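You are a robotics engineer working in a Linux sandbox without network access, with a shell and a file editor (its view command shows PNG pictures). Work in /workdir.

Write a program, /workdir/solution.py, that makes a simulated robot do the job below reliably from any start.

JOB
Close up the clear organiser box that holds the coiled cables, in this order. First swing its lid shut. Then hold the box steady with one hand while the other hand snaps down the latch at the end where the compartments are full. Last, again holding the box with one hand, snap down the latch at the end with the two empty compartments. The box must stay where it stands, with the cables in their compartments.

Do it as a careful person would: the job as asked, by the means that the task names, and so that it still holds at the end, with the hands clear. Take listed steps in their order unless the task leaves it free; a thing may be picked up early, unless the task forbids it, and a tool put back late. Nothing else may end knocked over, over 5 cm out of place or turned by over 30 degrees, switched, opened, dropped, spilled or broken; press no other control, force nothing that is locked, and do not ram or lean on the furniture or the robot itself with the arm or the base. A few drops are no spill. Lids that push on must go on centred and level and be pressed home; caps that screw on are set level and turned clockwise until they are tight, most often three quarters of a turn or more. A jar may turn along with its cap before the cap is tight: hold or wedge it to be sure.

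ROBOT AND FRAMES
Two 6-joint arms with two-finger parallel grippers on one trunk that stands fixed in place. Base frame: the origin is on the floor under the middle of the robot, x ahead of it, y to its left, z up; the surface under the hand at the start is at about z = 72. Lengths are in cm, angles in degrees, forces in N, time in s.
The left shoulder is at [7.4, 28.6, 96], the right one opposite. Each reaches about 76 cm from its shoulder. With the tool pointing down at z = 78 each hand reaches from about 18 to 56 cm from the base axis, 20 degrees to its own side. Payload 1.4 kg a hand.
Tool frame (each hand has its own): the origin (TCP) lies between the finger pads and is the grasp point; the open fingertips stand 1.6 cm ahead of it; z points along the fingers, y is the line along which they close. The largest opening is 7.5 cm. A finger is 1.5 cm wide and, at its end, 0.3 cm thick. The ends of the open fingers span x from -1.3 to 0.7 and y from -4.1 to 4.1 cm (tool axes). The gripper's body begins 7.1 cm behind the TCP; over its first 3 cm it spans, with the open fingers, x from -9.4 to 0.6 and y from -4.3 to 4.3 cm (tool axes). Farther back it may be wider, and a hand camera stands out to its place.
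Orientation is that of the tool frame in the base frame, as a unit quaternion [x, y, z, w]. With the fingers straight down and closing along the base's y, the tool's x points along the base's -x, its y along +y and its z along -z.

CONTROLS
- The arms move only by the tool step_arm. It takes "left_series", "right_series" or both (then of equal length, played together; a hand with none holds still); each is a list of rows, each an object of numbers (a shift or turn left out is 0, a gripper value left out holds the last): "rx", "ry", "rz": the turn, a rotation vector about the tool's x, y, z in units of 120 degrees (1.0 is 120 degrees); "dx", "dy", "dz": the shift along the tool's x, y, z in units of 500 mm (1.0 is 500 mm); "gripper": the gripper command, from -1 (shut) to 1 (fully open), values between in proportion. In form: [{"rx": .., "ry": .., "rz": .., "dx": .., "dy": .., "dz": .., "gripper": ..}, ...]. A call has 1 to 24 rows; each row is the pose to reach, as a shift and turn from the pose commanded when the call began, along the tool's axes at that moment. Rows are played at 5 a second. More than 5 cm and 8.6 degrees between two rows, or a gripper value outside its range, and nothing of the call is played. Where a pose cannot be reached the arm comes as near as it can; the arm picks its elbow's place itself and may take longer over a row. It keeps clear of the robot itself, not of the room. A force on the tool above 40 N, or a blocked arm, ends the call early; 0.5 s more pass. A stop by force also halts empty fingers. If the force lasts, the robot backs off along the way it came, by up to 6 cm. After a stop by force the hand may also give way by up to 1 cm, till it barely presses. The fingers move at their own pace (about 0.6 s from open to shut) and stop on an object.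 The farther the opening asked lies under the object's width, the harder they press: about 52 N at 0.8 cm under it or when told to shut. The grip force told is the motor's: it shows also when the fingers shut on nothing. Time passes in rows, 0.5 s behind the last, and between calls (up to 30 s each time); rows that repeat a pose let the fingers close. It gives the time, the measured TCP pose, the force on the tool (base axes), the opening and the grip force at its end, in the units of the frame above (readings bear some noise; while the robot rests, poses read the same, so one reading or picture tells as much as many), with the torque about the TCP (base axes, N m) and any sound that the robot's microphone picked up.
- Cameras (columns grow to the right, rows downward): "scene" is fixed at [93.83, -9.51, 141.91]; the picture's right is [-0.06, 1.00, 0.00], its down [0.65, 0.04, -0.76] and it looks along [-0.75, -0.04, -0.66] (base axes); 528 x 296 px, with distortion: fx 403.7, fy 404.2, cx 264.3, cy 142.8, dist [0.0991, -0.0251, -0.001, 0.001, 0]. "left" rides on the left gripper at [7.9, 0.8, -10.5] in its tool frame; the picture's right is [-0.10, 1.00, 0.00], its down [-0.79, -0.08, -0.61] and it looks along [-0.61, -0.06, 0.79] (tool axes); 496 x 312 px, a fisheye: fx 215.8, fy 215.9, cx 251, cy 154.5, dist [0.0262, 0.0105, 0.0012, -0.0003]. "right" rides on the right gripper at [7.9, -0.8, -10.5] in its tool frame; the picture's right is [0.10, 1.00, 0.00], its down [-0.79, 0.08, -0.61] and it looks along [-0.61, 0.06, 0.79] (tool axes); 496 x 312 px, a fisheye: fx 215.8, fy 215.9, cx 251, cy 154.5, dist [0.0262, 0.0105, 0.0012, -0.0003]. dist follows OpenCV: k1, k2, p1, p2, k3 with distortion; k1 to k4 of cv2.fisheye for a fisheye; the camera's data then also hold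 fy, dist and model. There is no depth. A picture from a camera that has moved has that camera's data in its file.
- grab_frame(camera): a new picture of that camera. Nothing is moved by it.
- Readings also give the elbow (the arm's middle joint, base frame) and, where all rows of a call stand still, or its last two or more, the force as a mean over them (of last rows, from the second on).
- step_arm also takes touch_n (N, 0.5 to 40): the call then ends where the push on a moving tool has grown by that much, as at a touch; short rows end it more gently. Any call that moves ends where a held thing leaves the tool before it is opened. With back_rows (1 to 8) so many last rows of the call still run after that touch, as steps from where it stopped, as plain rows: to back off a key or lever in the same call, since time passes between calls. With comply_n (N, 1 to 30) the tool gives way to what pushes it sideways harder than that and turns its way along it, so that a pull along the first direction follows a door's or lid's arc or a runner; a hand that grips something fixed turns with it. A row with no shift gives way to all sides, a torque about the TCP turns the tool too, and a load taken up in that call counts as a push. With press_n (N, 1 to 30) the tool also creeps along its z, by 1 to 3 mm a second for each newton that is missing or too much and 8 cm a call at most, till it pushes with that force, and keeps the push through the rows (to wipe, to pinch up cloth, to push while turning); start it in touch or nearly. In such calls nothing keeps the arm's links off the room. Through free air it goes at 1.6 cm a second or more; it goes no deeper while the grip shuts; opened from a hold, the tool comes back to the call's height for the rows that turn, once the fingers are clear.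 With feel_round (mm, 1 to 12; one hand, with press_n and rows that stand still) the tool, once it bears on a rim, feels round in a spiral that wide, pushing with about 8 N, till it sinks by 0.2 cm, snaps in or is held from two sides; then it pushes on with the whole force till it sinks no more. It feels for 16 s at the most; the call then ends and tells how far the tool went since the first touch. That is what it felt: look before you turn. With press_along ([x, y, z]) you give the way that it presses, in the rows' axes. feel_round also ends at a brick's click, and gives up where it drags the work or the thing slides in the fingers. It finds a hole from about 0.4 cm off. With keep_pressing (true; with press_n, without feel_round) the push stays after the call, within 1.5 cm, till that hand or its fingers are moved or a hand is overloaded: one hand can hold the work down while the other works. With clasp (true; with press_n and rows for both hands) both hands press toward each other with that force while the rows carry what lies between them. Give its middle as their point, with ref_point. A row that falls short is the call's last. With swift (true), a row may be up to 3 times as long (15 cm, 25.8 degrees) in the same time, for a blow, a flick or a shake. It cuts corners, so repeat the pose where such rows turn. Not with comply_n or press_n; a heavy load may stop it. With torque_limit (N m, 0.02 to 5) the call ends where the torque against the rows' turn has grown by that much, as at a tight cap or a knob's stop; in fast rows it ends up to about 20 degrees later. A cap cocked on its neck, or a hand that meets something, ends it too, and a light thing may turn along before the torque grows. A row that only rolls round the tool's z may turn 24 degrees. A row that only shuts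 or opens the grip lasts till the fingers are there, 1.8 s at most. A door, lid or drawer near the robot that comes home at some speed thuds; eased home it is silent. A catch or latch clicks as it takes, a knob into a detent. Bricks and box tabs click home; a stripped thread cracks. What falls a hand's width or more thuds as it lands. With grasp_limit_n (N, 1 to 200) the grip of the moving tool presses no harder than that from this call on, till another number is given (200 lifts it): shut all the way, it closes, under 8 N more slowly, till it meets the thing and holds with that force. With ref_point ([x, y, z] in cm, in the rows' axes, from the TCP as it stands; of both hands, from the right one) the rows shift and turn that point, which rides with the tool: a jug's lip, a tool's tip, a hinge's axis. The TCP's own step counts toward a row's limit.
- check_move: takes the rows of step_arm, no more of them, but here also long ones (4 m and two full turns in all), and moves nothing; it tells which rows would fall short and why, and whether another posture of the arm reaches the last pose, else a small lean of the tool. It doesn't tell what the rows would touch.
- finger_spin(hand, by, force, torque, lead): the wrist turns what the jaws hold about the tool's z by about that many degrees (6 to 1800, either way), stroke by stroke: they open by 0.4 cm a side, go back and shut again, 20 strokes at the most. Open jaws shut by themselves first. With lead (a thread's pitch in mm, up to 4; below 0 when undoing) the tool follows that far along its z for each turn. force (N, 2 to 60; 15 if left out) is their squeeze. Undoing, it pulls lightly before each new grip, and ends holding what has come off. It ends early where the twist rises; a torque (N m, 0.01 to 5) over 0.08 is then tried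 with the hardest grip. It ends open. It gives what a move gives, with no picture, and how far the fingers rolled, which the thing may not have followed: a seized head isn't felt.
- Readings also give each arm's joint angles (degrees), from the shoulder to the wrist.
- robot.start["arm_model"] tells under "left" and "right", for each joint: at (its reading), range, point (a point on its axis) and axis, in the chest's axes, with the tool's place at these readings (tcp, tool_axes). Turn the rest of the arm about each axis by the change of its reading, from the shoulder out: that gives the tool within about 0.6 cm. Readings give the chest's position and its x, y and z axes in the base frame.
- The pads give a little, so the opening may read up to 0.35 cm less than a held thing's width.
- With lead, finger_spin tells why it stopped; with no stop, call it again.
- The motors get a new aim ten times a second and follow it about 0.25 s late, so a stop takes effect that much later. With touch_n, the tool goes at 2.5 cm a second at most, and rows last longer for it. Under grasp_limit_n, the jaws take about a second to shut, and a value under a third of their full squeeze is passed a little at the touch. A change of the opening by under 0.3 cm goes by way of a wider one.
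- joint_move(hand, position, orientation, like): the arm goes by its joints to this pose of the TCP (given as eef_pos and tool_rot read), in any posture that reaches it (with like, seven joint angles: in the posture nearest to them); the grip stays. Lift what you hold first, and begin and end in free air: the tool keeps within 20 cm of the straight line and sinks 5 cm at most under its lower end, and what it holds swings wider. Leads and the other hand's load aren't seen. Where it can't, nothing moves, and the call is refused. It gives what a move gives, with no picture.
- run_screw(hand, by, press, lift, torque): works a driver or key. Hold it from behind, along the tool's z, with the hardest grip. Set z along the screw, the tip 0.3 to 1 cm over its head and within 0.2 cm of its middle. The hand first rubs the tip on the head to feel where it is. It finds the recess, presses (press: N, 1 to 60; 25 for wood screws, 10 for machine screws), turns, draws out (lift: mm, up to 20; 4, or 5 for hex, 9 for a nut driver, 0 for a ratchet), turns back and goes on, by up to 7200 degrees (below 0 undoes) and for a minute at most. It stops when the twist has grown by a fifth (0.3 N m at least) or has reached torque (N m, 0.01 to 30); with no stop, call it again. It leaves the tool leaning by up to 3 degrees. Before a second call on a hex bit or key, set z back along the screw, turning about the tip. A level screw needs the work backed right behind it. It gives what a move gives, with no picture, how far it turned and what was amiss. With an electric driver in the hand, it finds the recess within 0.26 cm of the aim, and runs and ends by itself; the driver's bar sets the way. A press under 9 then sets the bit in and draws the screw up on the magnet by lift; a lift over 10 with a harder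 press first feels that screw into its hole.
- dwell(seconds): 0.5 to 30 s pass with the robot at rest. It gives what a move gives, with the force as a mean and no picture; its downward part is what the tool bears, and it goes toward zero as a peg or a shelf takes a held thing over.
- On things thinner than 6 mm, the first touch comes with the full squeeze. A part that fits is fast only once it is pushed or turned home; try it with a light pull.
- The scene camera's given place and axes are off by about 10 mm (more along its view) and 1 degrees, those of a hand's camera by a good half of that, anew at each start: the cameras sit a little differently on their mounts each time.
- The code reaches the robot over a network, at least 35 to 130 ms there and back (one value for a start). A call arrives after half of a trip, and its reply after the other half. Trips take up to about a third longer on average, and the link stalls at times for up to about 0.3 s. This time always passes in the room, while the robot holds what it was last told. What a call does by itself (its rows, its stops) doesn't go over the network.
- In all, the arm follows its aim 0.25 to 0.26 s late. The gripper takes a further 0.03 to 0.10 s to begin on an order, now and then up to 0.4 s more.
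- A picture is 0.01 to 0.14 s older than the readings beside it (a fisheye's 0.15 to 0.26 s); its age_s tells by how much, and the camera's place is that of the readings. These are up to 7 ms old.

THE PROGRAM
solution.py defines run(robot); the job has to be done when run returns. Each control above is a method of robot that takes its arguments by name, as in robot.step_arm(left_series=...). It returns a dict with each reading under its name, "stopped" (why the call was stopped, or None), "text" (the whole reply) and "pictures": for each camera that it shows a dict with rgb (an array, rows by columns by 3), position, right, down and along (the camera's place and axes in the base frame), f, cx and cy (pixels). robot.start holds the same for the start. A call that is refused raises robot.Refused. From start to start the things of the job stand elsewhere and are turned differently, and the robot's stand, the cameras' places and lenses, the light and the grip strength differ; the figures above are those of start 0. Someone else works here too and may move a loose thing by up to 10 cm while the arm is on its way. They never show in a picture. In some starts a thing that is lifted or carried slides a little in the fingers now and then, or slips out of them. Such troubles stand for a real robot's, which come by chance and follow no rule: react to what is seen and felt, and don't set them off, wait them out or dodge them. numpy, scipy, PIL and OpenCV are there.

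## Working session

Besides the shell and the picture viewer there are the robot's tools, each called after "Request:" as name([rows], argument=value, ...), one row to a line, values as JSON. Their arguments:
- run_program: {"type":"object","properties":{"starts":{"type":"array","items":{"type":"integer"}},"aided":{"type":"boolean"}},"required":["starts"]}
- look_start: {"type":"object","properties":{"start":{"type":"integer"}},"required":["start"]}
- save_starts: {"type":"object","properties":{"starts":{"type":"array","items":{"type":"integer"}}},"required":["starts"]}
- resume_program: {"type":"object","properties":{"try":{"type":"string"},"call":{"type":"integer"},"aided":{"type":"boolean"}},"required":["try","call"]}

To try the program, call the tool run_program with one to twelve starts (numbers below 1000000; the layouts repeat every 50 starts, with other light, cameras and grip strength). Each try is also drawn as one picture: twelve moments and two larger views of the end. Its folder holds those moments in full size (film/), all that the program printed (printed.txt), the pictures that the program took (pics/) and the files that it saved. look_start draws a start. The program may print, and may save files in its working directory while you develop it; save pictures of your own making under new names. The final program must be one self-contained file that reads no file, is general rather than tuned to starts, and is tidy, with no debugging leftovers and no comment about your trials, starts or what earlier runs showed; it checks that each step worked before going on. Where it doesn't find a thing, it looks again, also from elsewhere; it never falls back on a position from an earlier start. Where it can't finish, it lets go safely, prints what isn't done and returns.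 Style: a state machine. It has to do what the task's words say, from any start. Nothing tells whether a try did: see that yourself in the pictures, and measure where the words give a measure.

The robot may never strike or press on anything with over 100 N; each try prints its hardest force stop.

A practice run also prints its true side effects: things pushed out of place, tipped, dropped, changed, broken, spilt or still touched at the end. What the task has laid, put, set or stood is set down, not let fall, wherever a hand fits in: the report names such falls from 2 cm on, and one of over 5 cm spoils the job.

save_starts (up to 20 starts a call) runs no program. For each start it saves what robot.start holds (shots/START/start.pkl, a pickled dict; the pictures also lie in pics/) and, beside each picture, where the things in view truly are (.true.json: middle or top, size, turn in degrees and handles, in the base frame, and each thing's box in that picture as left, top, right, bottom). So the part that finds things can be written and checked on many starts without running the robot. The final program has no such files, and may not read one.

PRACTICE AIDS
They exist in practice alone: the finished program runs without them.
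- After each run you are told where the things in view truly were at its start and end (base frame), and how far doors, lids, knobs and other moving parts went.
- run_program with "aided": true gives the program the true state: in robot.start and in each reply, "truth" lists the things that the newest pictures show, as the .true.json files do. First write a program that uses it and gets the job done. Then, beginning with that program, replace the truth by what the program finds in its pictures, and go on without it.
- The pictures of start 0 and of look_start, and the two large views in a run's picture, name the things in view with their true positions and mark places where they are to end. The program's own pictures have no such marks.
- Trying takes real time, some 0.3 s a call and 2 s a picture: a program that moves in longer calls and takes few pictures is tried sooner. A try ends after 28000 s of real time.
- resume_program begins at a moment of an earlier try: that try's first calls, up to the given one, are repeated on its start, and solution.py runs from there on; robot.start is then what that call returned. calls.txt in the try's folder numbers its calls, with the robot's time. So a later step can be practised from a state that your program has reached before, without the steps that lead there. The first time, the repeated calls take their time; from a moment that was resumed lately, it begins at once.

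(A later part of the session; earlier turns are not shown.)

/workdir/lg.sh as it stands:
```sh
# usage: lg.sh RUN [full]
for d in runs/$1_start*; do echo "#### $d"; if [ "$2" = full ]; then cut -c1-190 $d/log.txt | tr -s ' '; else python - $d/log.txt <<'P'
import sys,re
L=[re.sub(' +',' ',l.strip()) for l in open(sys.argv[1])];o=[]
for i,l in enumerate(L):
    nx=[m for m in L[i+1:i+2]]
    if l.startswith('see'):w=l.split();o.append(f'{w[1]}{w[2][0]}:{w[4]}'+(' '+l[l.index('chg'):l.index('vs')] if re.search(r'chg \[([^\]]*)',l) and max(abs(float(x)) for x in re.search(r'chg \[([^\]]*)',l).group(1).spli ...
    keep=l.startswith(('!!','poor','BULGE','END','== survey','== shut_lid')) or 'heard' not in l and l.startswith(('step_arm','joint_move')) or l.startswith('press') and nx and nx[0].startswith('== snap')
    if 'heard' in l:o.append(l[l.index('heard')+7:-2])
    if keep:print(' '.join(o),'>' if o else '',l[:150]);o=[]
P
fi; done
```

```bash
cd /workdir; sh lg.sh 020; grep -h "^   survey" runs/020*/log.txt
```

```text
#### runs/020_start1
thud > == survey 20.1 [-0.0, 88.0, 88.0] d[0. 0.] 0 [47.87 16.27] -13.8 true [47.63 16.14] -15.0 lid 0.0 full 0.43
7l:0.43 > poor 8 0.24 [-14.99 7.29 -0.87]
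  !! the right hand does not see the box where it was
  == survey 49.7 [-0.0, 88.0, 88.0] d[0. 0.] 0 [47.54 16.58] -14.8 true [47.63 16.14] -15.0 lid 0.0 full 0.77
12l:0.49 13r:0.24 chg [0.45 5.99 0.57]  > !! the right fingertip stays 2.6 cm off its place
  == survey 81.0 [-0.0, 88.0, 88.0] d[-0.01 0.42] 1 [48.11 16.36] -13.5 true [47.73 16.54] -14.0 lid 0.0 full 1.34
17l:0.43 18r:0.23 19l:0.39 20l:0.37 click click > press left 4.0 [-0.0, -0.0, 88.0] d[-0.03 0.51] 0 [-7.18 5.64 1.39] [ 3.29 -0.1 -1.46] hold [2.5 1.1 3.69] [-1.03 -0.49 -5.63]
21l:0.48 > BULGE 0.46 cam [-6.5 7.2 19.65] [-0.0, 0.0, 87.9] d[-0.03 0.51] 0
22r:0.38 23l:0.52 24r:0.37 25r:0.33 click click > press right 5.0 [-0.0, 0.0, -0.0] d[-0.13 0.48] 0 [-6.9 -6.35 0.78] [ 3.87 -0.08 -2.08] hold [2.35 1.42 3.29] [ -2.48 0.07 -13.8 ]
26r:0.49 > BULGE 0.34 cam [ -6.5 -10.15 19.51] [-0.0, 0.0, 0.0] d[-0.23 0.46] 0
  END 202.2 [-0.0, 0.0, 0.0] d[-0.23 0.46] 0
#### runs/020_start15
  == survey 20.7 [86.4, None, None] d[-0. 0.] 0 [57.77 0.51] 31.2 true [55.01 0.02] 30.0 lid 86.0 full 0.36
7l:0.52 chg [-3.65 0.42 0.68]  thud > == shut_lid 44.1 [-0.0, 88.0, None] d[-0.01 -0.22] 0
  == survey 51.2 [-0.0, 88.0, None] d[-0.01 -0.22] 0 [57.55 0.47] 31.4 true [55.11 -0.18] 30.0 lid 0.0 full 0.67
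11l:0.39 12r:0.42 13l:0.38 14l:0.37 click click > press left 7.0 [-0.0, -0.0, 87.9] d[ 0.31 -0.08] -5 [-5.68 6.93 1.13] [ 3.08 0.35 -1.61] hold [-1.07 -3.19 2.44] [-1.76 0.05 -8.56]
15l:0.45 > BULGE 0.20 cam [-9.19 11.8 16.73] [-0.0, 0.0, 87.9] d[ 0.17 -0.12] -5
16r:0.40 chg [-2.61 2.39 0.81]  17l:0.37 chg [-2.64 0.04 1.08]  18r:0.41 19r:0.40 chg [ 0.34 0.4 -0.02]  click click > press right 5.0 [-0.0, 0.0, -0.0] d[ 0.09 -0.07] -5 [-7.03 -5.79 1.42] [ 3.53 0.13 -1.79] hold [-0.16 4.74 2.64] [ -1.78 -0.32 -10.74]
20r:0.40 > BULGE 0.32 cam [ -6.4 -11.56 17.28] [-0.0, 0.0, 0.0] d[ 0.09 -0.07] -5
  END 181.0 [-0.0, 0.0, 0.0] d[ 0.09 -0.07] -5
#### runs/020_start17
  == survey 19.8 [86.3, None, None] d[ 0. -0.] 0 [61.51 -4.63] -15.9 true [60.93 -4.36] -15.0 lid 86.0 full 0.46
7r:0.39 thud > == shut_lid 42.8 [-0.0, None, 88.0] d[ 0. -0.] 0
  == survey 49.7 [-0.0, None, 88.0] d[ 0. -0.] 0 [61.99 -4.65] -17.4 true [60.93 -4.36] -15.0 lid 0.0 full 0.80
11l:0.44 12r:0.43 13l:0.39 14l:0.41 chg [ 0.41 -0.11 0.28]  click, click 15l:0.40 > BULGE 0.36 cam [-6.47 18.1 12.14] [-0.0, 0.0, 87.9] d[-0.1 -0.03] 0
16r:0.37 17l:0.36 18r:0.37 19r:0.37 click > press right 8.0 [-0.0, 0.0, 15.7] d[ 0.63 -0.02] 5 [-5.83 -7.61 0.96] [ 3.27 0.29 -1.12] hold [0.31 3.21 3.51] [-1.43 0.1 -5.43]
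20r:0.37 > BULGE 0.70 cam [ -9.14 -15.99 18.5 ] [-0.0, 0.0, 16.0] d[ 0.53 -0.04] 5
  !! the latch is not surely snapped; it stands out 0.7 cm
  == survey 177.5 [-0.0, 0.0, 16.0] d[ 0.53 -0.04] 5 [61.17 -6.04] -10.5 true [61.44 -4.54] -10.0 lid 0.0 full 1.10
24r:0.34 25l:0.40 26r:0.35 27r:0.35 > press right 10.0 [-0.0, 0.0, 15.7] d[ 1.16 -0.04] 14 [-5.82 -7.14 1.46] [ 1.97 -1.03 0.73] hold [0.08 3.07 3.88] [-1.78 0.38 -6.81]
28r:0.36 > BULGE 0.30 cam [-11.09 -16.31 11.57] [-0.0, 0.0, 16.0] d[1.04 0.03] 14
  !! the latch is not surely snapped; it stands out 0.3 cm
  == survey 246.5 [-0.0, 0.0, 16.0] d[1.04 0.03] 14 [62.94 -4.82] -2.6 true [61.94 -4.6 ] -1.0 lid 0.0 full 1.49
32r:0.37 33l:0.38 34r:0.37 35r:0.39 > press right 6.0 [-0.0, 0.0, 15.3] d[1.81 0.25] 17 [-6.01 -6.22 1.84] [ 3.69 0.59 -2.59] hold [0.12 3.46 3.61] [-0.88 0.28 -6.87]
36r:0.37 > BULGE 0.85 cam [ -8.79 -11.23 17.95] [-0.0, 0.0, 16.0] d[1.81 0.25] 17
  !! the latch is not surely snapped; it stands out 0.9 cm
  == survey 318.1 [-0.0, 0.0, 16.0] d[1.81 0.25] 17 [63.23 -5.24] 0.2 true [62.74 -4.59] 2.0 lid 0.0 full 1.78
40r:0.34 41l:0.37 42r:0.33 43r:0.31 chg [ 0.2 0.35 -0.54]  > press right 10.0 [-0.0, 0.0, 15.6] d[2.12 0.24] 21 [-6.14 -6.23 1.9 ] [ 4.26 -0.36 -1.9 ] hold [0.04 3.12 3.65] [-0.79 -0.11 -6.72]
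44r:0.41 > BULGE 0.75 cam [-6.5 -7.21 21.18] [-0.0, 0.0, 16.0] d[2.12 0.24] 21
  !! the latch is not surely snapped; it stands out 0.8 cm
  == survey 400.6 [-0.0, 0.0, 16.0] d[2.12 0.24] 21 [62.91 -6.11] 7.1 true [63.04 -4.67] 6.0 lid 0.0 full 2.09
48r:0.34 chg [-0.57 3.04 -0.74]  49l:0.43 50r:0.33 51r:0.28 chg [ 0.25 1.02 -0.52]  > press right 7.0 [-0.0, 0.0, 16.0] d[2.31 0.3 ] 23 [-6.12 -5.86 2.07] [ 4.39 -0.01 -2.77] hold [2.34 1.65 3.6 ] [-1.78 1.13 -5.27]
52r:0.29 > BULGE 0.72 cam [ -6.5 -20.39 10.34] [-0.0, 0.0, 16.0] d[2.31 0.3 ] 23
  !! the latch is not surely snapped; it stands out 0.7 cm
  == survey 478.1 [-0.0, 0.0, 16.0] d[2.31 0.3 ] 23 [64.06 -5.2 ] 7.5 true [63.24 -4.67] 8.0 lid 0.0 full 2.52
56r:0.36 57l:0.37 58r:0.36 59r:0.38 > press right 6.0 [-0.0, 0.0, 15.5] d[3.4 0.83] 28 [-5.66 -6.1 1.91] [ 2.84 0.27 -1.37] hold [0.16 3.25 3.63] [-0.57 0.08 -7.01]
60r:0.41 > BULGE 0.72 cam [-8.53 -4.97 22.14] [-0.0, 0.0, 16.0] d[3.4 0.83] 28
  !! the latch is not surely snapped; it stands out 0.7 cm
  == survey 548.2 [-0.0, 0.0, 16.0] d[3.4 0.83] 28 [65.28 -4.78] 11.4 true [64.43 -4.45] 13.0 lid 0.0 full 2.81
64r:0.34 chg [-1.58 3.25 -0.94]  65l:0.38 66r:0.34 67r:0.26 chg [-0.21 2.44 -0.24]  > press right 6.0 [-0.0, 0.0, 16.0] d[3.31 0.8 ] 28 [-6.16 -6.64 2.05] [ 1.18 0. -0.82] hold [0.18 3.34 3.75] [-1.63 0.5 -5.73]
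68r:0.28 > BULGE -0.08 cam [ -6.5 -11.57 15.54] [-0.0, 0.0, 16.0] d[3.4 0.83] 28
  END 617.0 [-0.0, 0.0, 16.0] d[3.4 0.83] 28
#### runs/020_start19
  == survey 20.5 [86.2, None, None] d[0. 0.] 0 [69.59 -7.24] -15.2 true [67.53 -3.86] -15.0 lid 86.0 full 0.66
  poor 7 0.25 [ 3.79 9.61 -1.53]
  !! the right hand does not see the box where it was
  == shut_lid 31.7 [86.2, None, 88.0] d[0. 0.] 0
  == survey 41.5 [86.2, None, 88.0] d[0. 0.] 0 [69.61 -7.16] -14.8 true [67.53 -3.86] -15.0 lid 86.0 full 1.29
  poor 11 0.40 [1.78 8.03 4.07]
  !! the right hand does not see the box where it was
  == shut_lid 52.4 [86.2, None, 88.0] d[0. 0.] 0
  == survey 62.6 [86.2, None, 88.0] d[0. 0.] 0 [69.72 -6.75] -15.3 true [67.53 -3.86] -15.0 lid 86.0 full 2.17
  poor 15 0.24 [ 4.28 10. -3.3 ]
  !! the right hand does not see the box where it was
  == shut_lid 73.5 [86.2, None, 88.0] d[0. 0.] 0
  == survey 83.2 [86.2, None, 88.0] d[0. 0.] 0 [69.58 -7.23] -15.2 true [67.53 -3.86] -15.0 lid 86.0 full 2.85
  poor 19 0.09 [ 3.43 2.75 -0.49]
  !! the right hand does not see the box where it was
  == shut_lid 94.2 [86.2, None, 88.0] d[0. 0.] 0
  == survey 104.2 [86.2, None, 88.0] d[0. 0.] 0 [69.32 -7.18] -14.8 true [67.53 -3.86] -15.0 lid 86.0 full 3.47
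  poor 23 0.34 [1.71 5.89 6.77]
  !! the right hand does not see the box where it was
  == shut_lid 117.0 [86.2, None, 88.0] d[0. 0.] 0
  == survey 126.4 [86.2, None, 88.0] d[0. 0.] 0 [69.68 -6.86] -15.3 true [67.53 -3.86] -15.0 lid 86.0 full 4.24
  poor 27 0.31 [-0.2 6.73 2.02]
  !! the right hand does not see the box where it was
  == shut_lid 138.4 [86.2, None, 88.0] d[0. 0.] 0
  == survey 147.6 [86.2, None, 88.0] d[0. 0.] 0 [69.57 -7.22] -15.0 true [67.53 -3.86] -15.0 lid 86.0 full 4.86
  poor 31 0.11 [2.5 6.36 5.05]
  !! the right hand does not see the box where it was
  == shut_lid 158.4 [86.2, None, 88.0] d[0. 0.] 0
  == survey 168.2 [86.2, None, 88.0] d[0. 0.] 0 [69.27 -7.25] -15.0 true [67.53 -3.86] -15.0 lid 86.0 full 5.46
  poor 35 0.34 [1.49 6.03 6.13]
  !! the right hand does not see the box where it was
  == shut_lid 180.4 [86.2, None, 88.0] d[0. 0.] 0
  == survey 189.8 [86.2, None, 88.0] d[0. 0.] 0 [69.74 -6.83] -15.3 true [67.53 -3.86] -15.0 lid 86.0 full 6.29
  poor 39 0.33 [2.27 6. 6.38]
  !! the right hand does not see the box where it was
  == shut_lid 201.2 [86.2, None, 88.0] d[0. 0.] 0
  == survey 212.3 [86.2, None, 88.0] d[0. 0.] 0 [69.57 -7.25] -15.2 true [67.53 -3.86] -15.0 lid 86.0 full 6.94
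  poor 43 0.34 [-0.11 7.62 1.9 ]
  !! the right hand does not see the box where it was
  == shut_lid 223.3 [86.2, None, 88.0] d[0. 0.] 0
  END 230.8 [86.2, None, 88.0] d[0. 0.] 0
#### runs/020_start32
  == survey 20.5 [86.3, None, None] d[0. 0.] 0 [47.3 16.3] -15.3 true [48.63 15.04] -15.0 lid 86.0 full 0.76
7l:0.56 thud > == shut_lid 42.7 [-0.0, 88.0, None] d[0. 0.] 0
  == survey 49.6 [-0.0, 88.0, None] d[0. 0.] 0 [47.4 16.35] -15.5 true [48.63 15.04] -15.0 lid 0.0 full 1.20
11l:0.43 > poor 12 0.24 [-12.32 7.01 2.87]
  !! the right hand does not see the box where it was
  == survey 78.3 [-0.0, 88.0, 88.0] d[0. 0.] 0 [47.74 16.37] -15.2 true [48.63 15.04] -15.0 lid 0.0 full 1.47
16l:0.48 17r:0.30 18l:0.45 19l:0.44 click > press left 7.0 [-0.0, 15.4, 87.9] d[ 1.29 -0.19] -4 [-5.81 5.12 2.02] [ 2.48 -0.55 0.34] hold [ 2.01 -2.17 3.62] [-0.65 0.11 -8.55]
20l:0.45 > BULGE 0.70 cam [-8.94 6.18 18.93] [-0.0, 16.0, 87.9] d[ 1.29 -0.19] -4
  !! the latch is not surely snapped; it stands out 0.7 cm
  == survey 152.3 [-0.0, 16.0, 87.9] d[ 1.29 -0.19] -4 [48.88 15.32] -20.7 true [49.83 14.52] -19.0 lid 0.0 full 2.10
24l:0.46 25r:0.35 26l:0.38 27l:0.35 click > press left 8.0 [0.1, -0.0, 87.9] d[ 1.51 -0.24] -5 [-6.63 5.54 1.7 ] [ 5.4 -0.2 -2.13] hold [2.3 1.25 3.51] [-1.32 -1.89 -5.58]
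28l:0.57 > BULGE 0.25 cam [-6.5 11.97 20.38] [-0.0, 0.0, 87.9] d[ 1.51 -0.24] -5
29r:0.36 30l:0.48 31r:0.34 32r:0.34 click click 33r:0.46 > BULGE 0.30 cam [ -6.5 -12.13 19.84] [-0.0, 0.0, 0.0] d[ 1.29 -0.19] -5
  END 284.6 [-0.0, 0.0, 0.0] d[ 1.29 -0.19] -5
   survey [49.4 16.6] -12 q0.46 u0.01 fl-0.08 f0.17 | [47.7 15.4] -14 q0.39 u-0.03 fl-0.02 f0.10 | [46.4 16.3] -15 q0.33 u0.14 fl-0.01 f0.17 |
   survey [49.6 18.3] -14 q0.44 u0.02 fl-0.07 f0.10 | [46.4 13.7] -16 q0.37 u0.00 fl-0.00 f0.08 | [46.4 16.3] -15 q0.33 u0.15 fl0.01 f0.16 |
   survey [49.5 16. ] -12 q0.45 u0.02 fl-0.06 f0.20 | [48.1 16.4] -14 q0.43 u0.00 fl-0.00 f0.20 | [46.6 16.8] -15 q0.31 u0.14 fl-0.00 f0.16 |
   survey [56.7 -0.5] 31 q0.40 u0.54 fl0.02 f0.24 | [60.2  2.6] 31 q0.34 u0.10 fl0.42 f0.13 | [55.2  0.1] 30 q0.14 u0.14 fl0.06 f-0.01 |
   survey [56.9 -0.9] 31 q0.37 u0.00 fl0.03 f0.18 | [58.5  2. ] 31 q0.37 u0.05 fl0.12 f0.14 | [55.  -0.5] 37 q0.15 u0.03 fl0.08 f-0.02 |
   survey [61.4 -4.4] -14 q0.44 u0.42 fl0.12 f0.28 | [61.8 -5.3] -20 q0.34 u0.26 fl0.05 f0.18 | [63.2 -7.5] -22 q0.08 u0.09 fl0.05 f0.01 |
   survey [61.6 -4.4] -14 q0.38 u0.01 fl0.09 f0.18 | [62.5 -5. ] -21 q0.36 u-0.04 fl0.17 f0.15 | [63.5 -7.2] -22 q0.08 u0.02 fl0.07 f0.01 |
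   survey [61.5 -3.1] -13 q0.33 u0.00 fl0.03 f-0.00 | [61.9 -7.3] -19 q0.35 u0.01 fl0.22 f0.14 | [60.9 -6.3] -8 q0.35 u0.01 fl0.01 f0.17 |
   survey [62.8 -5. ] 1 q0.41 u0.04 fl0.08 f0.21 | [63.2 -4.6] -6 q0.39 u0.01 fl0.18 f0.17 | [60.7 -5.9] -7 q0.13 u0.03 fl0.03 f0.01 |
   survey [63.2 -4.7] 1 q0.35 u0.08 fl0.10 f0.14 | [63.3 -5.7] -1 q0.36 u0.00 fl0.20 f0.15 | [64.4 -5.9] 7 q0.07 u0.03 fl0.03 f0.00 |
   survey [63.5 -2.2] 14 q0.33 u0.05 fl0.06 f-0.00 | [64.2 -7.2] 0 q0.36 u0.00 fl0.21 f0.12 | [62.6 -6.5] 8 q0.37 u0.01 fl0.06 f0.19 |
   survey [64.1 -5. ] 9 q0.40 u0.04 fl0.08 f0.22 | [64.3 -5.2] 6 q0.40 u-0.01 fl0.21 f0.20 | [62.5 -6.4] 8 q0.19 u0.03 fl0.08 f0.01 |
   survey [65.  -4.2] 15 q0.36 u0.12 fl0.07 f0.13 | [65.6 -5.4] 7 q0.35 u0.03 fl0.18 f0.15 | [63.2 -5.8] 8 q0.11 u0.05 fl0.07 f0.01 |
   survey [70.8 -8.4] -22 q0.42 u0.10 fl0.24 f0.19 | [74.7 -3.2] -16 q0.23 u0.07 fl0.07 f0.02 | [69.4 -7.2] -15 q0.53 u0.71 fl0.10 f0.46 |
   survey [72.  -7.8] -15 q0.30 u0.17 fl0.32 f0.00 | [72.5 -6.1] -19 q0.35 u0.23 fl0.07 f0.17 | [69.4 -7.2] -15 q0.54 u0.71 fl0.11 f0.46 |
   survey [68.2 -7. ] -17 q0.42 u0.40 fl0.19 f0.30 | [74.6 -2. ] -21 q0.41 u0.22 fl0.08 f0.13 | [69.4 -7.2] -15 q0.53 u0.71 fl0.11 f0.45 |
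   survey [70.7 -8.4] -22 q0.43 u0.10 fl0.29 f0.20 | [74.7 -3.2] -16 q0.23 u0.09 fl0.09 f0.03 | [69.4 -7.1] -15 q0.53 u0.72 fl0.11 f0.45 |
   survey [71.9 -7.9] -15 q0.31 u0.13 fl0.30 f0.01 | [64.9 -7.6] -21 q0.33 u0.16 fl0.03 f0.16 | [69.4 -7.1] -15 q0.53 u0.70 fl0.11 f0.45 |
   survey [68.1 -6.9] -17 q0.41 u0.38 fl0.18 f0.20 | [74.5 -2.3] -21 q0.40 u0.22 fl0.09 f0.11 | [69.4 -7.2] -15 q0.53 u0.72 fl0.11 f0.46 |
   survey [71.4 -8.5] -22 q0.37 u0.08 fl0.20 f0.14 | [74.7 -3.2] -16 q0.23 u0.09 fl0.06 f0.03 | [69.4 -7.2] -15 q0.53 u0.71 fl0.13 f0.46 |
   survey [70.9 -7.4] -21 q0.29 u0.11 fl0.28 f-0.00 | [63.6 -8.4] -22 q0.32 u0.13 fl0.04 f0.15 | [69.4 -7.2] -15 q0.53 u0.71 fl0.11 f0.45 |
   survey [68.2 -7.1] -17 q0.42 u0.40 fl0.23 f0.25 | [74.6 -2.2] -21 q0.41 u0.21 fl0.08 f0.12 | [69.5 -7.2] -15 q0.53 u0.71 fl0.12 f0.45 |
   survey [70.7 -8.3] -21 q0.42 u0.11 fl0.26 f0.18 | [74.7 -3.1] -15 q0.22 u0.07 fl0.09 f0.02 | [69.4 -7.2] -15 q0.53 u0.72 fl0.11 f0.45 |
   survey [49.2 15.4] -14 q0.54 u0.52 fl0.27 f0.29 | [49.1 12. ] -23 q0.39 u0.25 fl0.02 f0.12 | [46.8 16.8] -15 q0.56 u0.60 fl-0.04 f0.35 |
   survey [49.3 15.4] -14 q0.49 u0.01 fl-0.13 f0.15 | [49.2 12.4] -23 q0.39 u-0.02 fl-0.02 f0.09 | [46.6 17.2] -15 q0.46 u0.01 fl-0.07 f0.20 |
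   survey [49.1 15.9] -15 q0.43 u0.04 fl-0.08 f0.09 | [49.3 12.4] -18 q0.28 u0.00 fl0.03 f0.07 | [46.5 17.3] -15 q0.33 u0.00 fl-0.03 f0.11 |
   survey [50.7 14.6] -17 q0.44 u0.02 fl-0.06 f0.19 | [51.3 12. ] -26 q0.47 u0.00 fl0.01 f0.23 | [47.8 16.4] -20 q0.46 u-0.01 fl-0.03 f0.21 |
```

```bash
cd /workdir; ls; wc -l src/*; cat build.sh; cat src/a_base.py src/c_cam.py
```

```text
bench.pkl
bench.py
bench2.py
bench_add.py
build.sh
cam.py
devlib.py
ex1.py
ex2.py
ex3.py
ex4.py
ex5.py
ex6.py
ex7.py
fr.py
k0.py
kin.py
lay.py
lg.sh
mont.py
o1
o2
pics
plan_test.py
runs
shots
show.py
solution.py
src
src_c4
src_old
start0
stiff.py
t.py
t1.py
t10.py
t11.py
t12.py
t13.py
t14.py
t15.py
t16.py
t17.py
t18.py
t19.py
t2.py
t20.py
t21.py
t22.py
t3.py
t4.py
t5.py
t6.py
t7.py
t8.py
t9.py
v
vlib.py
zoom.py
  112 src/a_base.py
  225 src/b_arm.py
   30 src/c_cam.py
  259 src/d_see.py
  102 src/e_plan.py
  171 src/f_job.py
   25 src/x_block.py
   84 src/x_collect.py
   73 src/x_dev.py
   23 src/x_load.py
 1104 total
cd /workdir/src; cat a_base.py c_cam.py d_see.py b_arm.py e_plan.py f_job.py "$@" > ../solution.py; cd ..; python -c "import ast;ast.parse(open('solution.py').read())"
import cv2
import numpy as np
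from scipy.ndimage import maximum_filter, median_filter
from scipy.spatial.distance import cdist
from scipy.spatial.transform import Rotation
from scipy.stats import theilslopes

SIDES = {"left": 1.0, "right": -1.0}
UP = np.array([0.0, 0.0, 1.0])
BENCH_Z = 72.0
RANDOM = np.random.default_rng(0)

# The box in its own frame (cm): origin on the bench under its middle, x from the latches
# to the hinge, y to the left, z up.
HALF, FOOT, CORNER, DIVIDER = (6.5, 10.15), (6.4, 10.1), 0.7, 3.4
FLOOR, RIM, LID_TOP = 0.05, 2.75, 3.25
HINGE = np.array([6.6, 0.0, 2.7])
LID_EDGE = np.array([-HALF[0], 0.0, 3.0])
SHUT, UPRIGHT, FLAT = LID_STATES = 0.0, 86.0, 188.0
LATCH_PIVOT = np.array([-6.6, 5.55, 3.07])
FLAP_LENGTH, FLAP_WIDTH, WINDOW = 1.95, 1.9, (0.5, -0.85, -1.4)
FLAP_OPEN, FLUSH_BULGE = 88.0, 0.5

# The hand in its tool frame (cm): the shut fingertips, and balls (x, y, z, radius) round it.
TIP = np.array([0.1, 0.0, 1.6])
HAND_BALLS = np.array([
    [-1.5, 0, -2.5, 2.0], [-3.3, 0, -5.2, 3.4], [-1.5, 3, -8.5, 2.5], [-1.5, -3, -8.5, 2.5],
    [-7, 3, -8.5, 2.5], [-7, -3, -8.5, 2.5], [-4.4, 0, -12.5, 3.8], [-4.4, 0, -17, 4.0],
    [8.3, 0, -11, 2.2], [3, 0, -13, 1.5]])
FINGER_EDGES = np.array([[0, 0.28, -1], [0, -0.28, -1], [-1, 0.1, -1], [-1, -0.1, -1]])

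# The joints: spring rate (N m per radian) and the lag that friction leaves (radians).
STIFFNESS = np.array([80.0, 80.0, 80.0, 10.0, 10.0, 10.0])
FRICTION_LAG = np.radians([0.25, 0.65, 0.55, 0.45, 0.35, 0.3])

# The fingertip's ways (cm): from the lid's top edge, and in the box frame for the left latch.
HOOK_LOOKOUT = np.array([1.5, 0.0, 9.0])
HOOK_STROKE = np.array([[3.5, 0.0, 1.2], [1.2, 0.0, -1.8], [-4.0, 0.0, -2.5]])
LATCH_LOOKOUT, LATCH_HOVER, LATCH_BELOW, LATCH_TOUCH = np.array([
    [-8.2, 5.55, 8.5], [-7.7, 5.55, 5.0], [-7.7, 5.55, 1.4], [-7.3, 5.55, 1.4]])
APPROACH, CHECK_HEIGHT, CHECK_PLANE = 6.0, 9.0, -7.5

# Places to survey the bench from: the left fingertip, its bearing and its tilt.
LOOKOUTS = [((33, 24, 100), -35, 30), ((28, 34, 100), -50, 25), ((38, 18, 103), -10, 20)]

# How widely a fit of the box searches: (lean, turn) in degrees and (across, up) in cm.
SURVEY_SPREAD, FINE_SPREAD = (2.0, 2.0, 0.8, 0.8), (1.0, 1.0, 0.5, 0.5)
FIRST_LOOK = [(3.0, 3.0, 2.0, 2.0), (4.0, 4.0, 3.0, 3.0), (4.0, 4.0, 2.0, 2.0), (2.5, 7.0, 6.0, 1.5)]
NEXT_LOOK = [FINE_SPREAD, (1.5, 1.5, 1.0, 1.0)]
GOOD_FIT, LID_SEEN = 0.22, 0.24

# Holding: the force (N), how far off its command may lie (cm), the share that braces the push.
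HOLD_FORCE, MAX_GIVE, BRACE = 14.0, 7.0, 0.2
# Snapping: the largest force (N), its dip (degrees), and where the box counts as giving way (cm).
PUSH_FORCE, PUSH_DIP, PUSH_LIMIT = 14.0, 32.0, -6.2

MAX_SETBACKS, MAX_STROKES = 10, 5


class Setback(Exception):
    """A step did not go as planned; the job looks again and repeats it."""


# ---------------------------------------------------------------------------- geometry

def turn(vector):
    """Rotation matrices for rotation vectors in radians, of any leading shape."""
    vector = np.asarray(vector, float)
    matrices = Rotation.from_rotvec(vector.reshape(-1, 3)).as_matrix()
    return matrices.reshape(vector.shape + (3,))


def about(axis, degrees):
    return turn(np.radians(degrees)[..., None] * np.eye(3)["xyz".index(axis)])


def rotation_vector(matrix):
    vectors = Rotation.from_matrix(matrix.reshape(-1, 3, 3)).as_rotvec()
    return vectors.reshape(matrix.shape[:-1])


def frame(rotation=np.eye(3), position=np.zeros(3)):
    shape = np.broadcast_shapes(np.shape(rotation)[:-2], np.shape(position)[:-1])
    result = np.zeros(shape + (4, 4))
    result[..., :3, :3], result[..., :3, 3], result[..., 3, 3] = rotation, position, 1.0
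    return result


def pivot(rotation, centre):
    """The pose that turns about a point."""
    return frame(rotation, centre - rotation @ centre)


def apply(pose, points):
    """Carries points (n, 3) or one point through poses (..., 4, 4)."""
    points = np.asarray(points, float)
    if points.ndim == 1:
        return pose[..., :3, :3] @ points + pose[..., :3, 3]
    return points @ np.swapaxes(pose[..., :3, :3], -1, -2) + pose[..., None, :3, 3]


def heading(pose):
    return np.degrees(np.arctan2(pose[..., 1, 0], pose[..., 0, 0]))


def grid(*axes):
    return [values.ravel() for values in np.meshgrid(*map(np.asarray, axes), indexing="ij")]


def tool_rotation(bearing, tilt, roll):
    """Fingers down, then leant outward along the bearing, then rolled about themselves."""
    return about("z", bearing) @ about("y", 180.0 - np.asarray(tilt)) @ about("z", roll)

# ---------------------------------------------------------------------------- pictures

def camera_pose(picture):
    axes = np.transpose([picture["right"], picture["down"], picture["along"]])
    return frame(Rotation.from_matrix(axes).as_matrix(), picture["position"])


def series(coefficients, value):
    """1 + c0 v + c1 v^2 + ..."""
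    total = 0.0
    for coefficient in coefficients[::-1]:
        total = (total + float(coefficient)) * value
    return 1.0 + total


def project(picture, points):
    """Pixels of points given in the camera's axes."""
    x, y, z = np.moveaxis(points, -1, 0)
    k = picture["dist"]
    if picture["model"] == "fisheye":
        radius = np.hypot(x, y) + 1e-9
        angle = np.arctan2(radius, z)
        scale = angle * series(k, angle * angle) / radius
    else:
        z = np.maximum(z, 1.0)
        scale = series(k[:2], np.minimum((x * x + y * y) / (z * z), 1.0)) / z
    fx, fy, cx, cy = (float(picture[name]) for name in ("f", "fy", "cx", "cy"))
    return np.stack([fx * x * scale + cx, fy * y * scale + cy], -1)
```

```bash
cd /workdir; cat src/d_see.py
```

```text
class Edges:
    """Samples along straight edges. Each edge is (start, end, ways into the faces it bounds)."""

    def __init__(self, edges, spacing, weight=1.0):
        points, tangents, fins = [], [], []
        for start, end, *ways in edges:
            along = np.subtract(end, start, dtype=float)
            count = max(1, round(np.linalg.norm(along) / spacing))
            points += [start + along * (i + 0.5) / count for i in range(count)]
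            tangents += [along / np.linalg.norm(along)] * count
            fins += [[*ways, np.zeros(3)][:2]] * count
        self.weight, self.points, tangents = weight * spacing, np.array(points), np.array(tangents)
        self.pairs = np.float32([*self.points, *(self.points + 0.1 * tangents)])
        self.normals = np.cross(fins, tangents[:, None]).reshape(-1, 3)
        self.levels = (self.normals * np.repeat(self.points, 2, axis=0)).sum(-1)


def ring(half, z, wall, plate):
    """The edges of a level rectangle that bounds walls (1 above it, -1 below) and a plate."""
    x, y = half
    edges = []
    for side in (-1, 1):
        edges.append(([side * x, CORNER - y, z], [side * x, y - CORNER, z],
                      wall * UP, [-side * plate, 0, 0]))
        edges.append(([CORNER - x, side * y, z], [x - CORNER, side * y, z],
                      wall * UP, [0, -side * plate, 0]))
    return edges


def body_edges():
    x, y = FOOT
    edges = ring(FOOT, FLOOR, 1, 1) + ring(HALF, RIM, -1, 0)
    for z, way in ((FLOOR, UP), (RIM, -UP)):
        edges += [([-x, v, z], [x, v, z], way) for v in (-DIVIDER, DIVIDER)]
        edges += [([0, -y, z], [0, y, z], way)]
    return edges


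def lid_edges():
    return ring(HALF, LID_TOP, -1, 1) + ring(HALF, RIM, 1, 0)


def flap_edges():
    """A latch's flap with its window, hanging straight down from its pivot."""
    edges = []
    for half, top, bottom, way in ((FLAP_WIDTH / 2, -0.2, -FLAP_LENGTH, 1), (*WINDOW, -1)):
        edges += [([0, v, top], [0, v, bottom], [0, -v * way, 0]) for v in (-half, half)]
        edges += [([0, -half, bottom], [0, half, bottom], way * UP)]
    return edges + [([0, -half, top], [0, half, top], UP)]


def finger_edges(opening):
    """The outline of the fingers as the hand's own camera sees it, in the tool frame."""
    edges = []
    for side in (-1, 1):
        def corner(x, y, z):
            return [x, side * (y + opening / 2), z]
        tip, kink = corner(0.55, 0.25, 1.6), corner(0.55, 0.75, -1.2)
        edges += [(corner(0.55, 0, 1.6), tip, -UP), (tip, kink, [0, -side, 0]),
                  (kink, corner(0.55, 2.18, -4.5), [0, -side, 0]),
                  (corner(-0.95, 0, 1.05), corner(-3.6, 0, -3.0), [1, 0, 0])]
    return edges


BODY, LID, FLAP = Edges(body_edges(), 1.0), Edges(lid_edges(), 1.0), Edges(flap_edges(), 0.2, 2.0)
ROUGH_BODY, ROUGH_LID = Edges(body_edges(), 3.3), Edges(lid_edges(), 3.3)
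FREE_RIM = Edges([edge for edge in lid_edges() if edge[0][0] < HALF[0]], 1.0)


def lid_frame(angle):
    return pivot(about("y", angle), HINGE)


def flap_frame(end, angle):
    return frame(about("y", angle), LATCH_PIVOT * [1, end, 1])


class View:
    """One picture, prepared for matching edges that are greyer on their inner side."""

    def __init__(self, picture, camera=None, free=None):
        self.picture = picture
        self.camera = camera_pose(picture) if camera is None else camera
        red, green, blue = np.log(np.float32(picture["rgb"]) + 6).transpose(2, 0, 1)
        self.greyness, self.brightness = green + blue - 2 * red, green
        self.free = np.ones(green.shape, bool) if free is None else free
        self.slopes = {}

    def sample(self, image, points):
        """An image's values at points (n, m, 3) given in the camera's axes; 0 outside it."""
        pixels = np.float32(project(self.picture, points))
        return cv2.remap(np.float32(image), pixels, None, cv2.INTER_LINEAR)

    def slope(self, blur, light):
        """Gradients of greyness plus a share of brightness, cut off softly at length 1."""
        if (blur, light) not in self.slopes:
            free = np.float32(self.free)
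            smooth, weight = (cv2.GaussianBlur(image, (0, 0), blur) for image in
                              ((self.greyness + light * self.brightness) * free, free))
            slope = np.dstack(np.gradient(smooth / (weight + 1e-6))[::-1]) * np.hypot(blur, 1.0)
            slope /= np.hypot(np.linalg.norm(slope, axis=-1, keepdims=True), 0.03 * (1 + abs(light)))
            self.slopes[blur, light] = np.float32(np.dstack([slope, free]) * free[..., None])
        return self.slopes[blur, light]

    def support(self, edges, poses, blur, light):
        """For poses (n, 4, 4) in the camera's axes: the edge length borne out, and that in view.

        Each clear face makes the picture paler, so an edge counts once for each face that
        begins at it, with the sign of the side on which that face appears.
        """
        pairs = project(self.picture, np.float32(apply(poses, edges.pairs)))
        pixels, ahead = np.split(pairs, 2, axis=1)
        slope = cv2.remap(self.slope(blur, light), pixels.copy(), None, cv2.INTER_LINEAR)
        dx, dy = np.moveaxis(ahead - pixels, -1, 0)
        across = (slope[..., 0] * dy - slope[..., 1] * dx) / (np.hypot(dx, dy) + 1e-6)
        eye = -np.einsum("nij,ni->nj", poses[:, :3, :3], poses[:, :3, 3])
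        faces = np.sign(edges.levels - eye @ edges.normals.T)
        layers = (faces[:, 0::2] + faces[:, 1::2]) * edges.weight
        return np.sum([layers * across * np.abs(across), np.abs(layers) * slope[..., 2]], -1)


def optimise(score, spread, stages, caution):
    """Differential evolution of offsets round zero. A stage is (size, rounds, *score's settings)."""
    members = RANDOM.normal(size=(stages[0][0], len(spread)))
    for size, rounds, *settings in stages:
        def merit(offsets):
            return score(offsets * spread, *settings)[0] - caution * (offsets ** 2).sum(-1)

        members, merits = members[:size], merit(members[:size])
        for _ in range(rounds):
            leaders = members[RANDOM.choice(np.argsort(-merits)[:size // 8], size)]
            trials = members + RANDOM.uniform(0.3, 0.9, (size, 1)) * (
                leaders - members + RANDOM.permutation(members) - RANDOM.permutation(members))
            gains = merit(trials) - merits
            members[gains > 0], merits = trials[gains > 0], merits + np.maximum(gains, 0)
        members = members[np.argsort(-merits)]
    found, in_view = score(members[:1] * spread, *settings)[:, 0]
    return members[0] * spread, found, in_view


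def nudged(pose, centre, offsets):
    """The pose turned about a centre and shifted by each row of offsets (degrees, cm)."""
    turned = pivot(turn(np.radians(offsets[..., :3])), centre)
    return frame(position=offsets[..., 3:6]) @ turned @ pose


def find_mount(pictures, nominal, opening):
    """The hand camera's pose in the tool frame, from where the open fingers appear."""
    fingers, views = Edges(finger_edges(opening), 0.2), [View(picture) for picture in pictures]

    def score(offsets, blur):
        tools = np.linalg.inv(nominal) @ nudged(np.eye(4), np.zeros(3), offsets)
        return sum(view.support(fingers, tools, blur, -3.0) for view in views)

    stages = [(400, 2, 4.0), (100, 10, 2.0), (60, 30, 1.0)]
    offsets, _, _ = optimise(score, np.repeat([0.5, 0.45], 3), stages, 0.1 * len(views))
    return np.linalg.inv(nudged(np.eye(4), np.zeros(3), offsets)) @ nominal


def clear_of_fingers(picture, mount):
    """The pixels of a hand camera that show neither its shut fingers nor the lens's rim."""
    half = np.array([[0.55, 0.45, 1.9], [0.55, 0.95, -1.2], [0.55, 2.4, -4.5], [0.55, 2.7, -6.0],
                     [0.55, 4.6, -6.0], [0.55, 4.6, -9.0], [2.0, 3.0, -11.0]])
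    outline = project(picture, apply(np.linalg.inv(mount), [*half, *half[::-1] * [1, -1, 1]]))
    mask = np.zeros(picture["rgb"].shape[:2], np.uint8)
    cv2.circle(mask, (round(picture["cx"]), round(picture["cy"])), 238, 1, -1)
    cv2.fillPoly(mask, [np.int32(outline.round())], 0)
    return mask > 0


class Sighting:
    """The box fitted to one view, starting from a guess of its pose in the base frame."""

    WIDE = [(4000, 0, 8.0, 0.0), (600, 6, 8.0, 0.0), (400, 10, 4.0, 0.3)]
    FINE = [(300, 20, 2.0, 0.5), (100, 35, 1.0, 0.5)]

    def __init__(self, view, guess, centre, spread, lid, flaps):
        self.view, self.flaps = view, flaps
        to_camera = np.linalg.inv(view.camera)

        def score(offsets, blur, light):
            poses = to_camera @ nudged(guess, centre, offsets)
            return self.support(poses, lid + offsets[:, 6], blur, light)

        lean, turned, across, up = spread
        spread = np.array([lean, lean, turned, across, across, up, 3.0 if lid > 20 else 0.2])
        stages = self.WIDE + self.FINE if across > 0.5 else self.FINE
        offsets, self.found, in_view = optimise(score, spread, stages, 2.0)
        self.pose, self.lid = nudged(guess, centre, offsets), lid + offsets[6]
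        self.seen, self.quality = to_camera @ self.pose, self.found / max(in_view, 150.0)

    def support(self, poses, lid, blur, light):
        lids = poses @ lid_frame(lid)
        if blur > 2:
            parts = [(ROUGH_BODY, poses), (ROUGH_LID, lids)]
        else:
            parts = [(BODY, poses), (LID, lids)]
            parts += [(FLAP, lids @ flap_frame(*flap)) for flap in self.flaps.items()]
        return sum(self.view.support(*part, blur, light) for part in parts)

    def shows_lid(self, state):
        """How well the picture bears out the lid's free edges at about that angle."""
        lids = self.seen @ lid_frame(state + np.arange(-8.0, 9.0))
        found, in_view = self.view.support(FREE_RIM, lids, 1.0, 0.5)
        return (found / np.maximum(in_view, 40.0)).max()

    def bulge(self, end):
        """How far a latch stands out from the outline of its wall (cm), seen along that wall."""
        x, y = np.arange(-9.0, -5.2, 0.05), np.arange(-2.0, 9.0, 0.1)
        points = np.transpose(grid(x, y * end, [LATCH_PIVOT[2] - FLAP_LENGTH]))
        strip = self.view.sample(self.view.greyness, apply(self.seen, points).reshape(len(x), len(y), 3))
        outline = x[np.diff(cv2.GaussianBlur(strip, (0, 0), 2.5), axis=0).argmax(0)]
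        beside = (y < 1.5) | (y > 7.5)
        wall = np.polyval(theilslopes(outline[beside], y[beside])[:2], y)
        return median_filter(wall - outline, 9)[~beside].max()

    def fullness(self):
        """A vote for the end whose compartments show more fine pattern; the left one is above 0."""
        fine, coarse = (cv2.GaussianBlur(self.view.brightness, (0, 0), blur) for blur in (0.8, 2.0))
        x, y = grid(np.r_[-4.9:-1.4:0.5, 1.4:4.9:0.5], np.r_[5:8.6:0.5])
        points = np.array([apply(self.seen, np.c_[x, y * end, np.ones_like(x)]) for end in (1, -1)])
        free = self.view.sample(self.view.free, points)
        pattern = (self.view.sample(np.abs(fine - coarse), points) * free).sum(-1) + 1e-6
        left, right = pattern / (free.sum(-1) + 1e-6)
        return np.log(left / right) * free.mean(-1).min() * self.quality ** 2


def best_sighting(view, guess, centre, spreads, lid, flaps):
    """The best of several fits. Lines embossed beside the rim can hold a fit, so it is also slid."""
    fits = [Sighting(view, guess, centre, spread, lid, flaps) for spread in spreads]
    best = max(fits, key=lambda fit: fit.found).pose
    fits += [Sighting(view, best @ frame(position=[0, slide, 0]), centre, FINE_SPREAD, lid, flaps)
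             for slide in (-1.8, 0.0, 1.8)]
    return max(fits, key=lambda fit: fit.found)


def search_bench(views):
    """Tries the box all over the bench. Gives each view's sighting of it, and the lid's state."""
    axes = np.arange(27.0, 82.0, 1.5), np.arange(-33.0, 34.0, 1.5), np.arange(-75.0, 76.0, 7.5)
    x, y, turned = grid(*axes)
    boxes = frame(about("z", turned), np.c_[x, y, np.full_like(x, BENCH_Z)])
    parts = [(ROUGH_BODY, np.eye(4))] + [(ROUGH_LID, lid_frame(lid)) for lid in LID_STATES]
    scores = []
    for view in views:
        batches = np.array_split(np.linalg.inv(view.camera) @ boxes, 40)
        body, *lids = (
            np.concatenate([view.support(edges, poses @ part, 3.0, 0.0)[0] for poses in batches])
            for edges, part in parts)
        scores.append(np.maximum(0, body + np.max(lids, 0)).reshape([len(axis) for axis in axes]))
    votes = sum(maximum_filter(score, (5, 5, 3)) ** 3 for score in scores).ravel()
    best = (votes + 0.01 * sum(scores).ravel() ** 3).argmax()
    near = (np.hypot(x - x[best], y - y[best]) < 5) & (np.abs(turned - turned[best]) < 10)
    guesses = [boxes[np.where(near, score.ravel(), -1).argmax()] for score in scores]
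    sightings = {lid: [Sighting(view, guess, guess[:3, 3], SURVEY_SPREAD, lid, {})
                       for view, guess in zip(views, guesses)] for lid in LID_STATES}
    shown = {lid: max(one.shows_lid(lid) for one in sightings[lid]) for lid in (UPRIGHT, FLAT)}
    lid = UPRIGHT if shown[UPRIGHT] > LID_SEEN else FLAT if shown[FLAT] > 1.5 * LID_SEEN else SHUT
    return sightings[lid], lid
```

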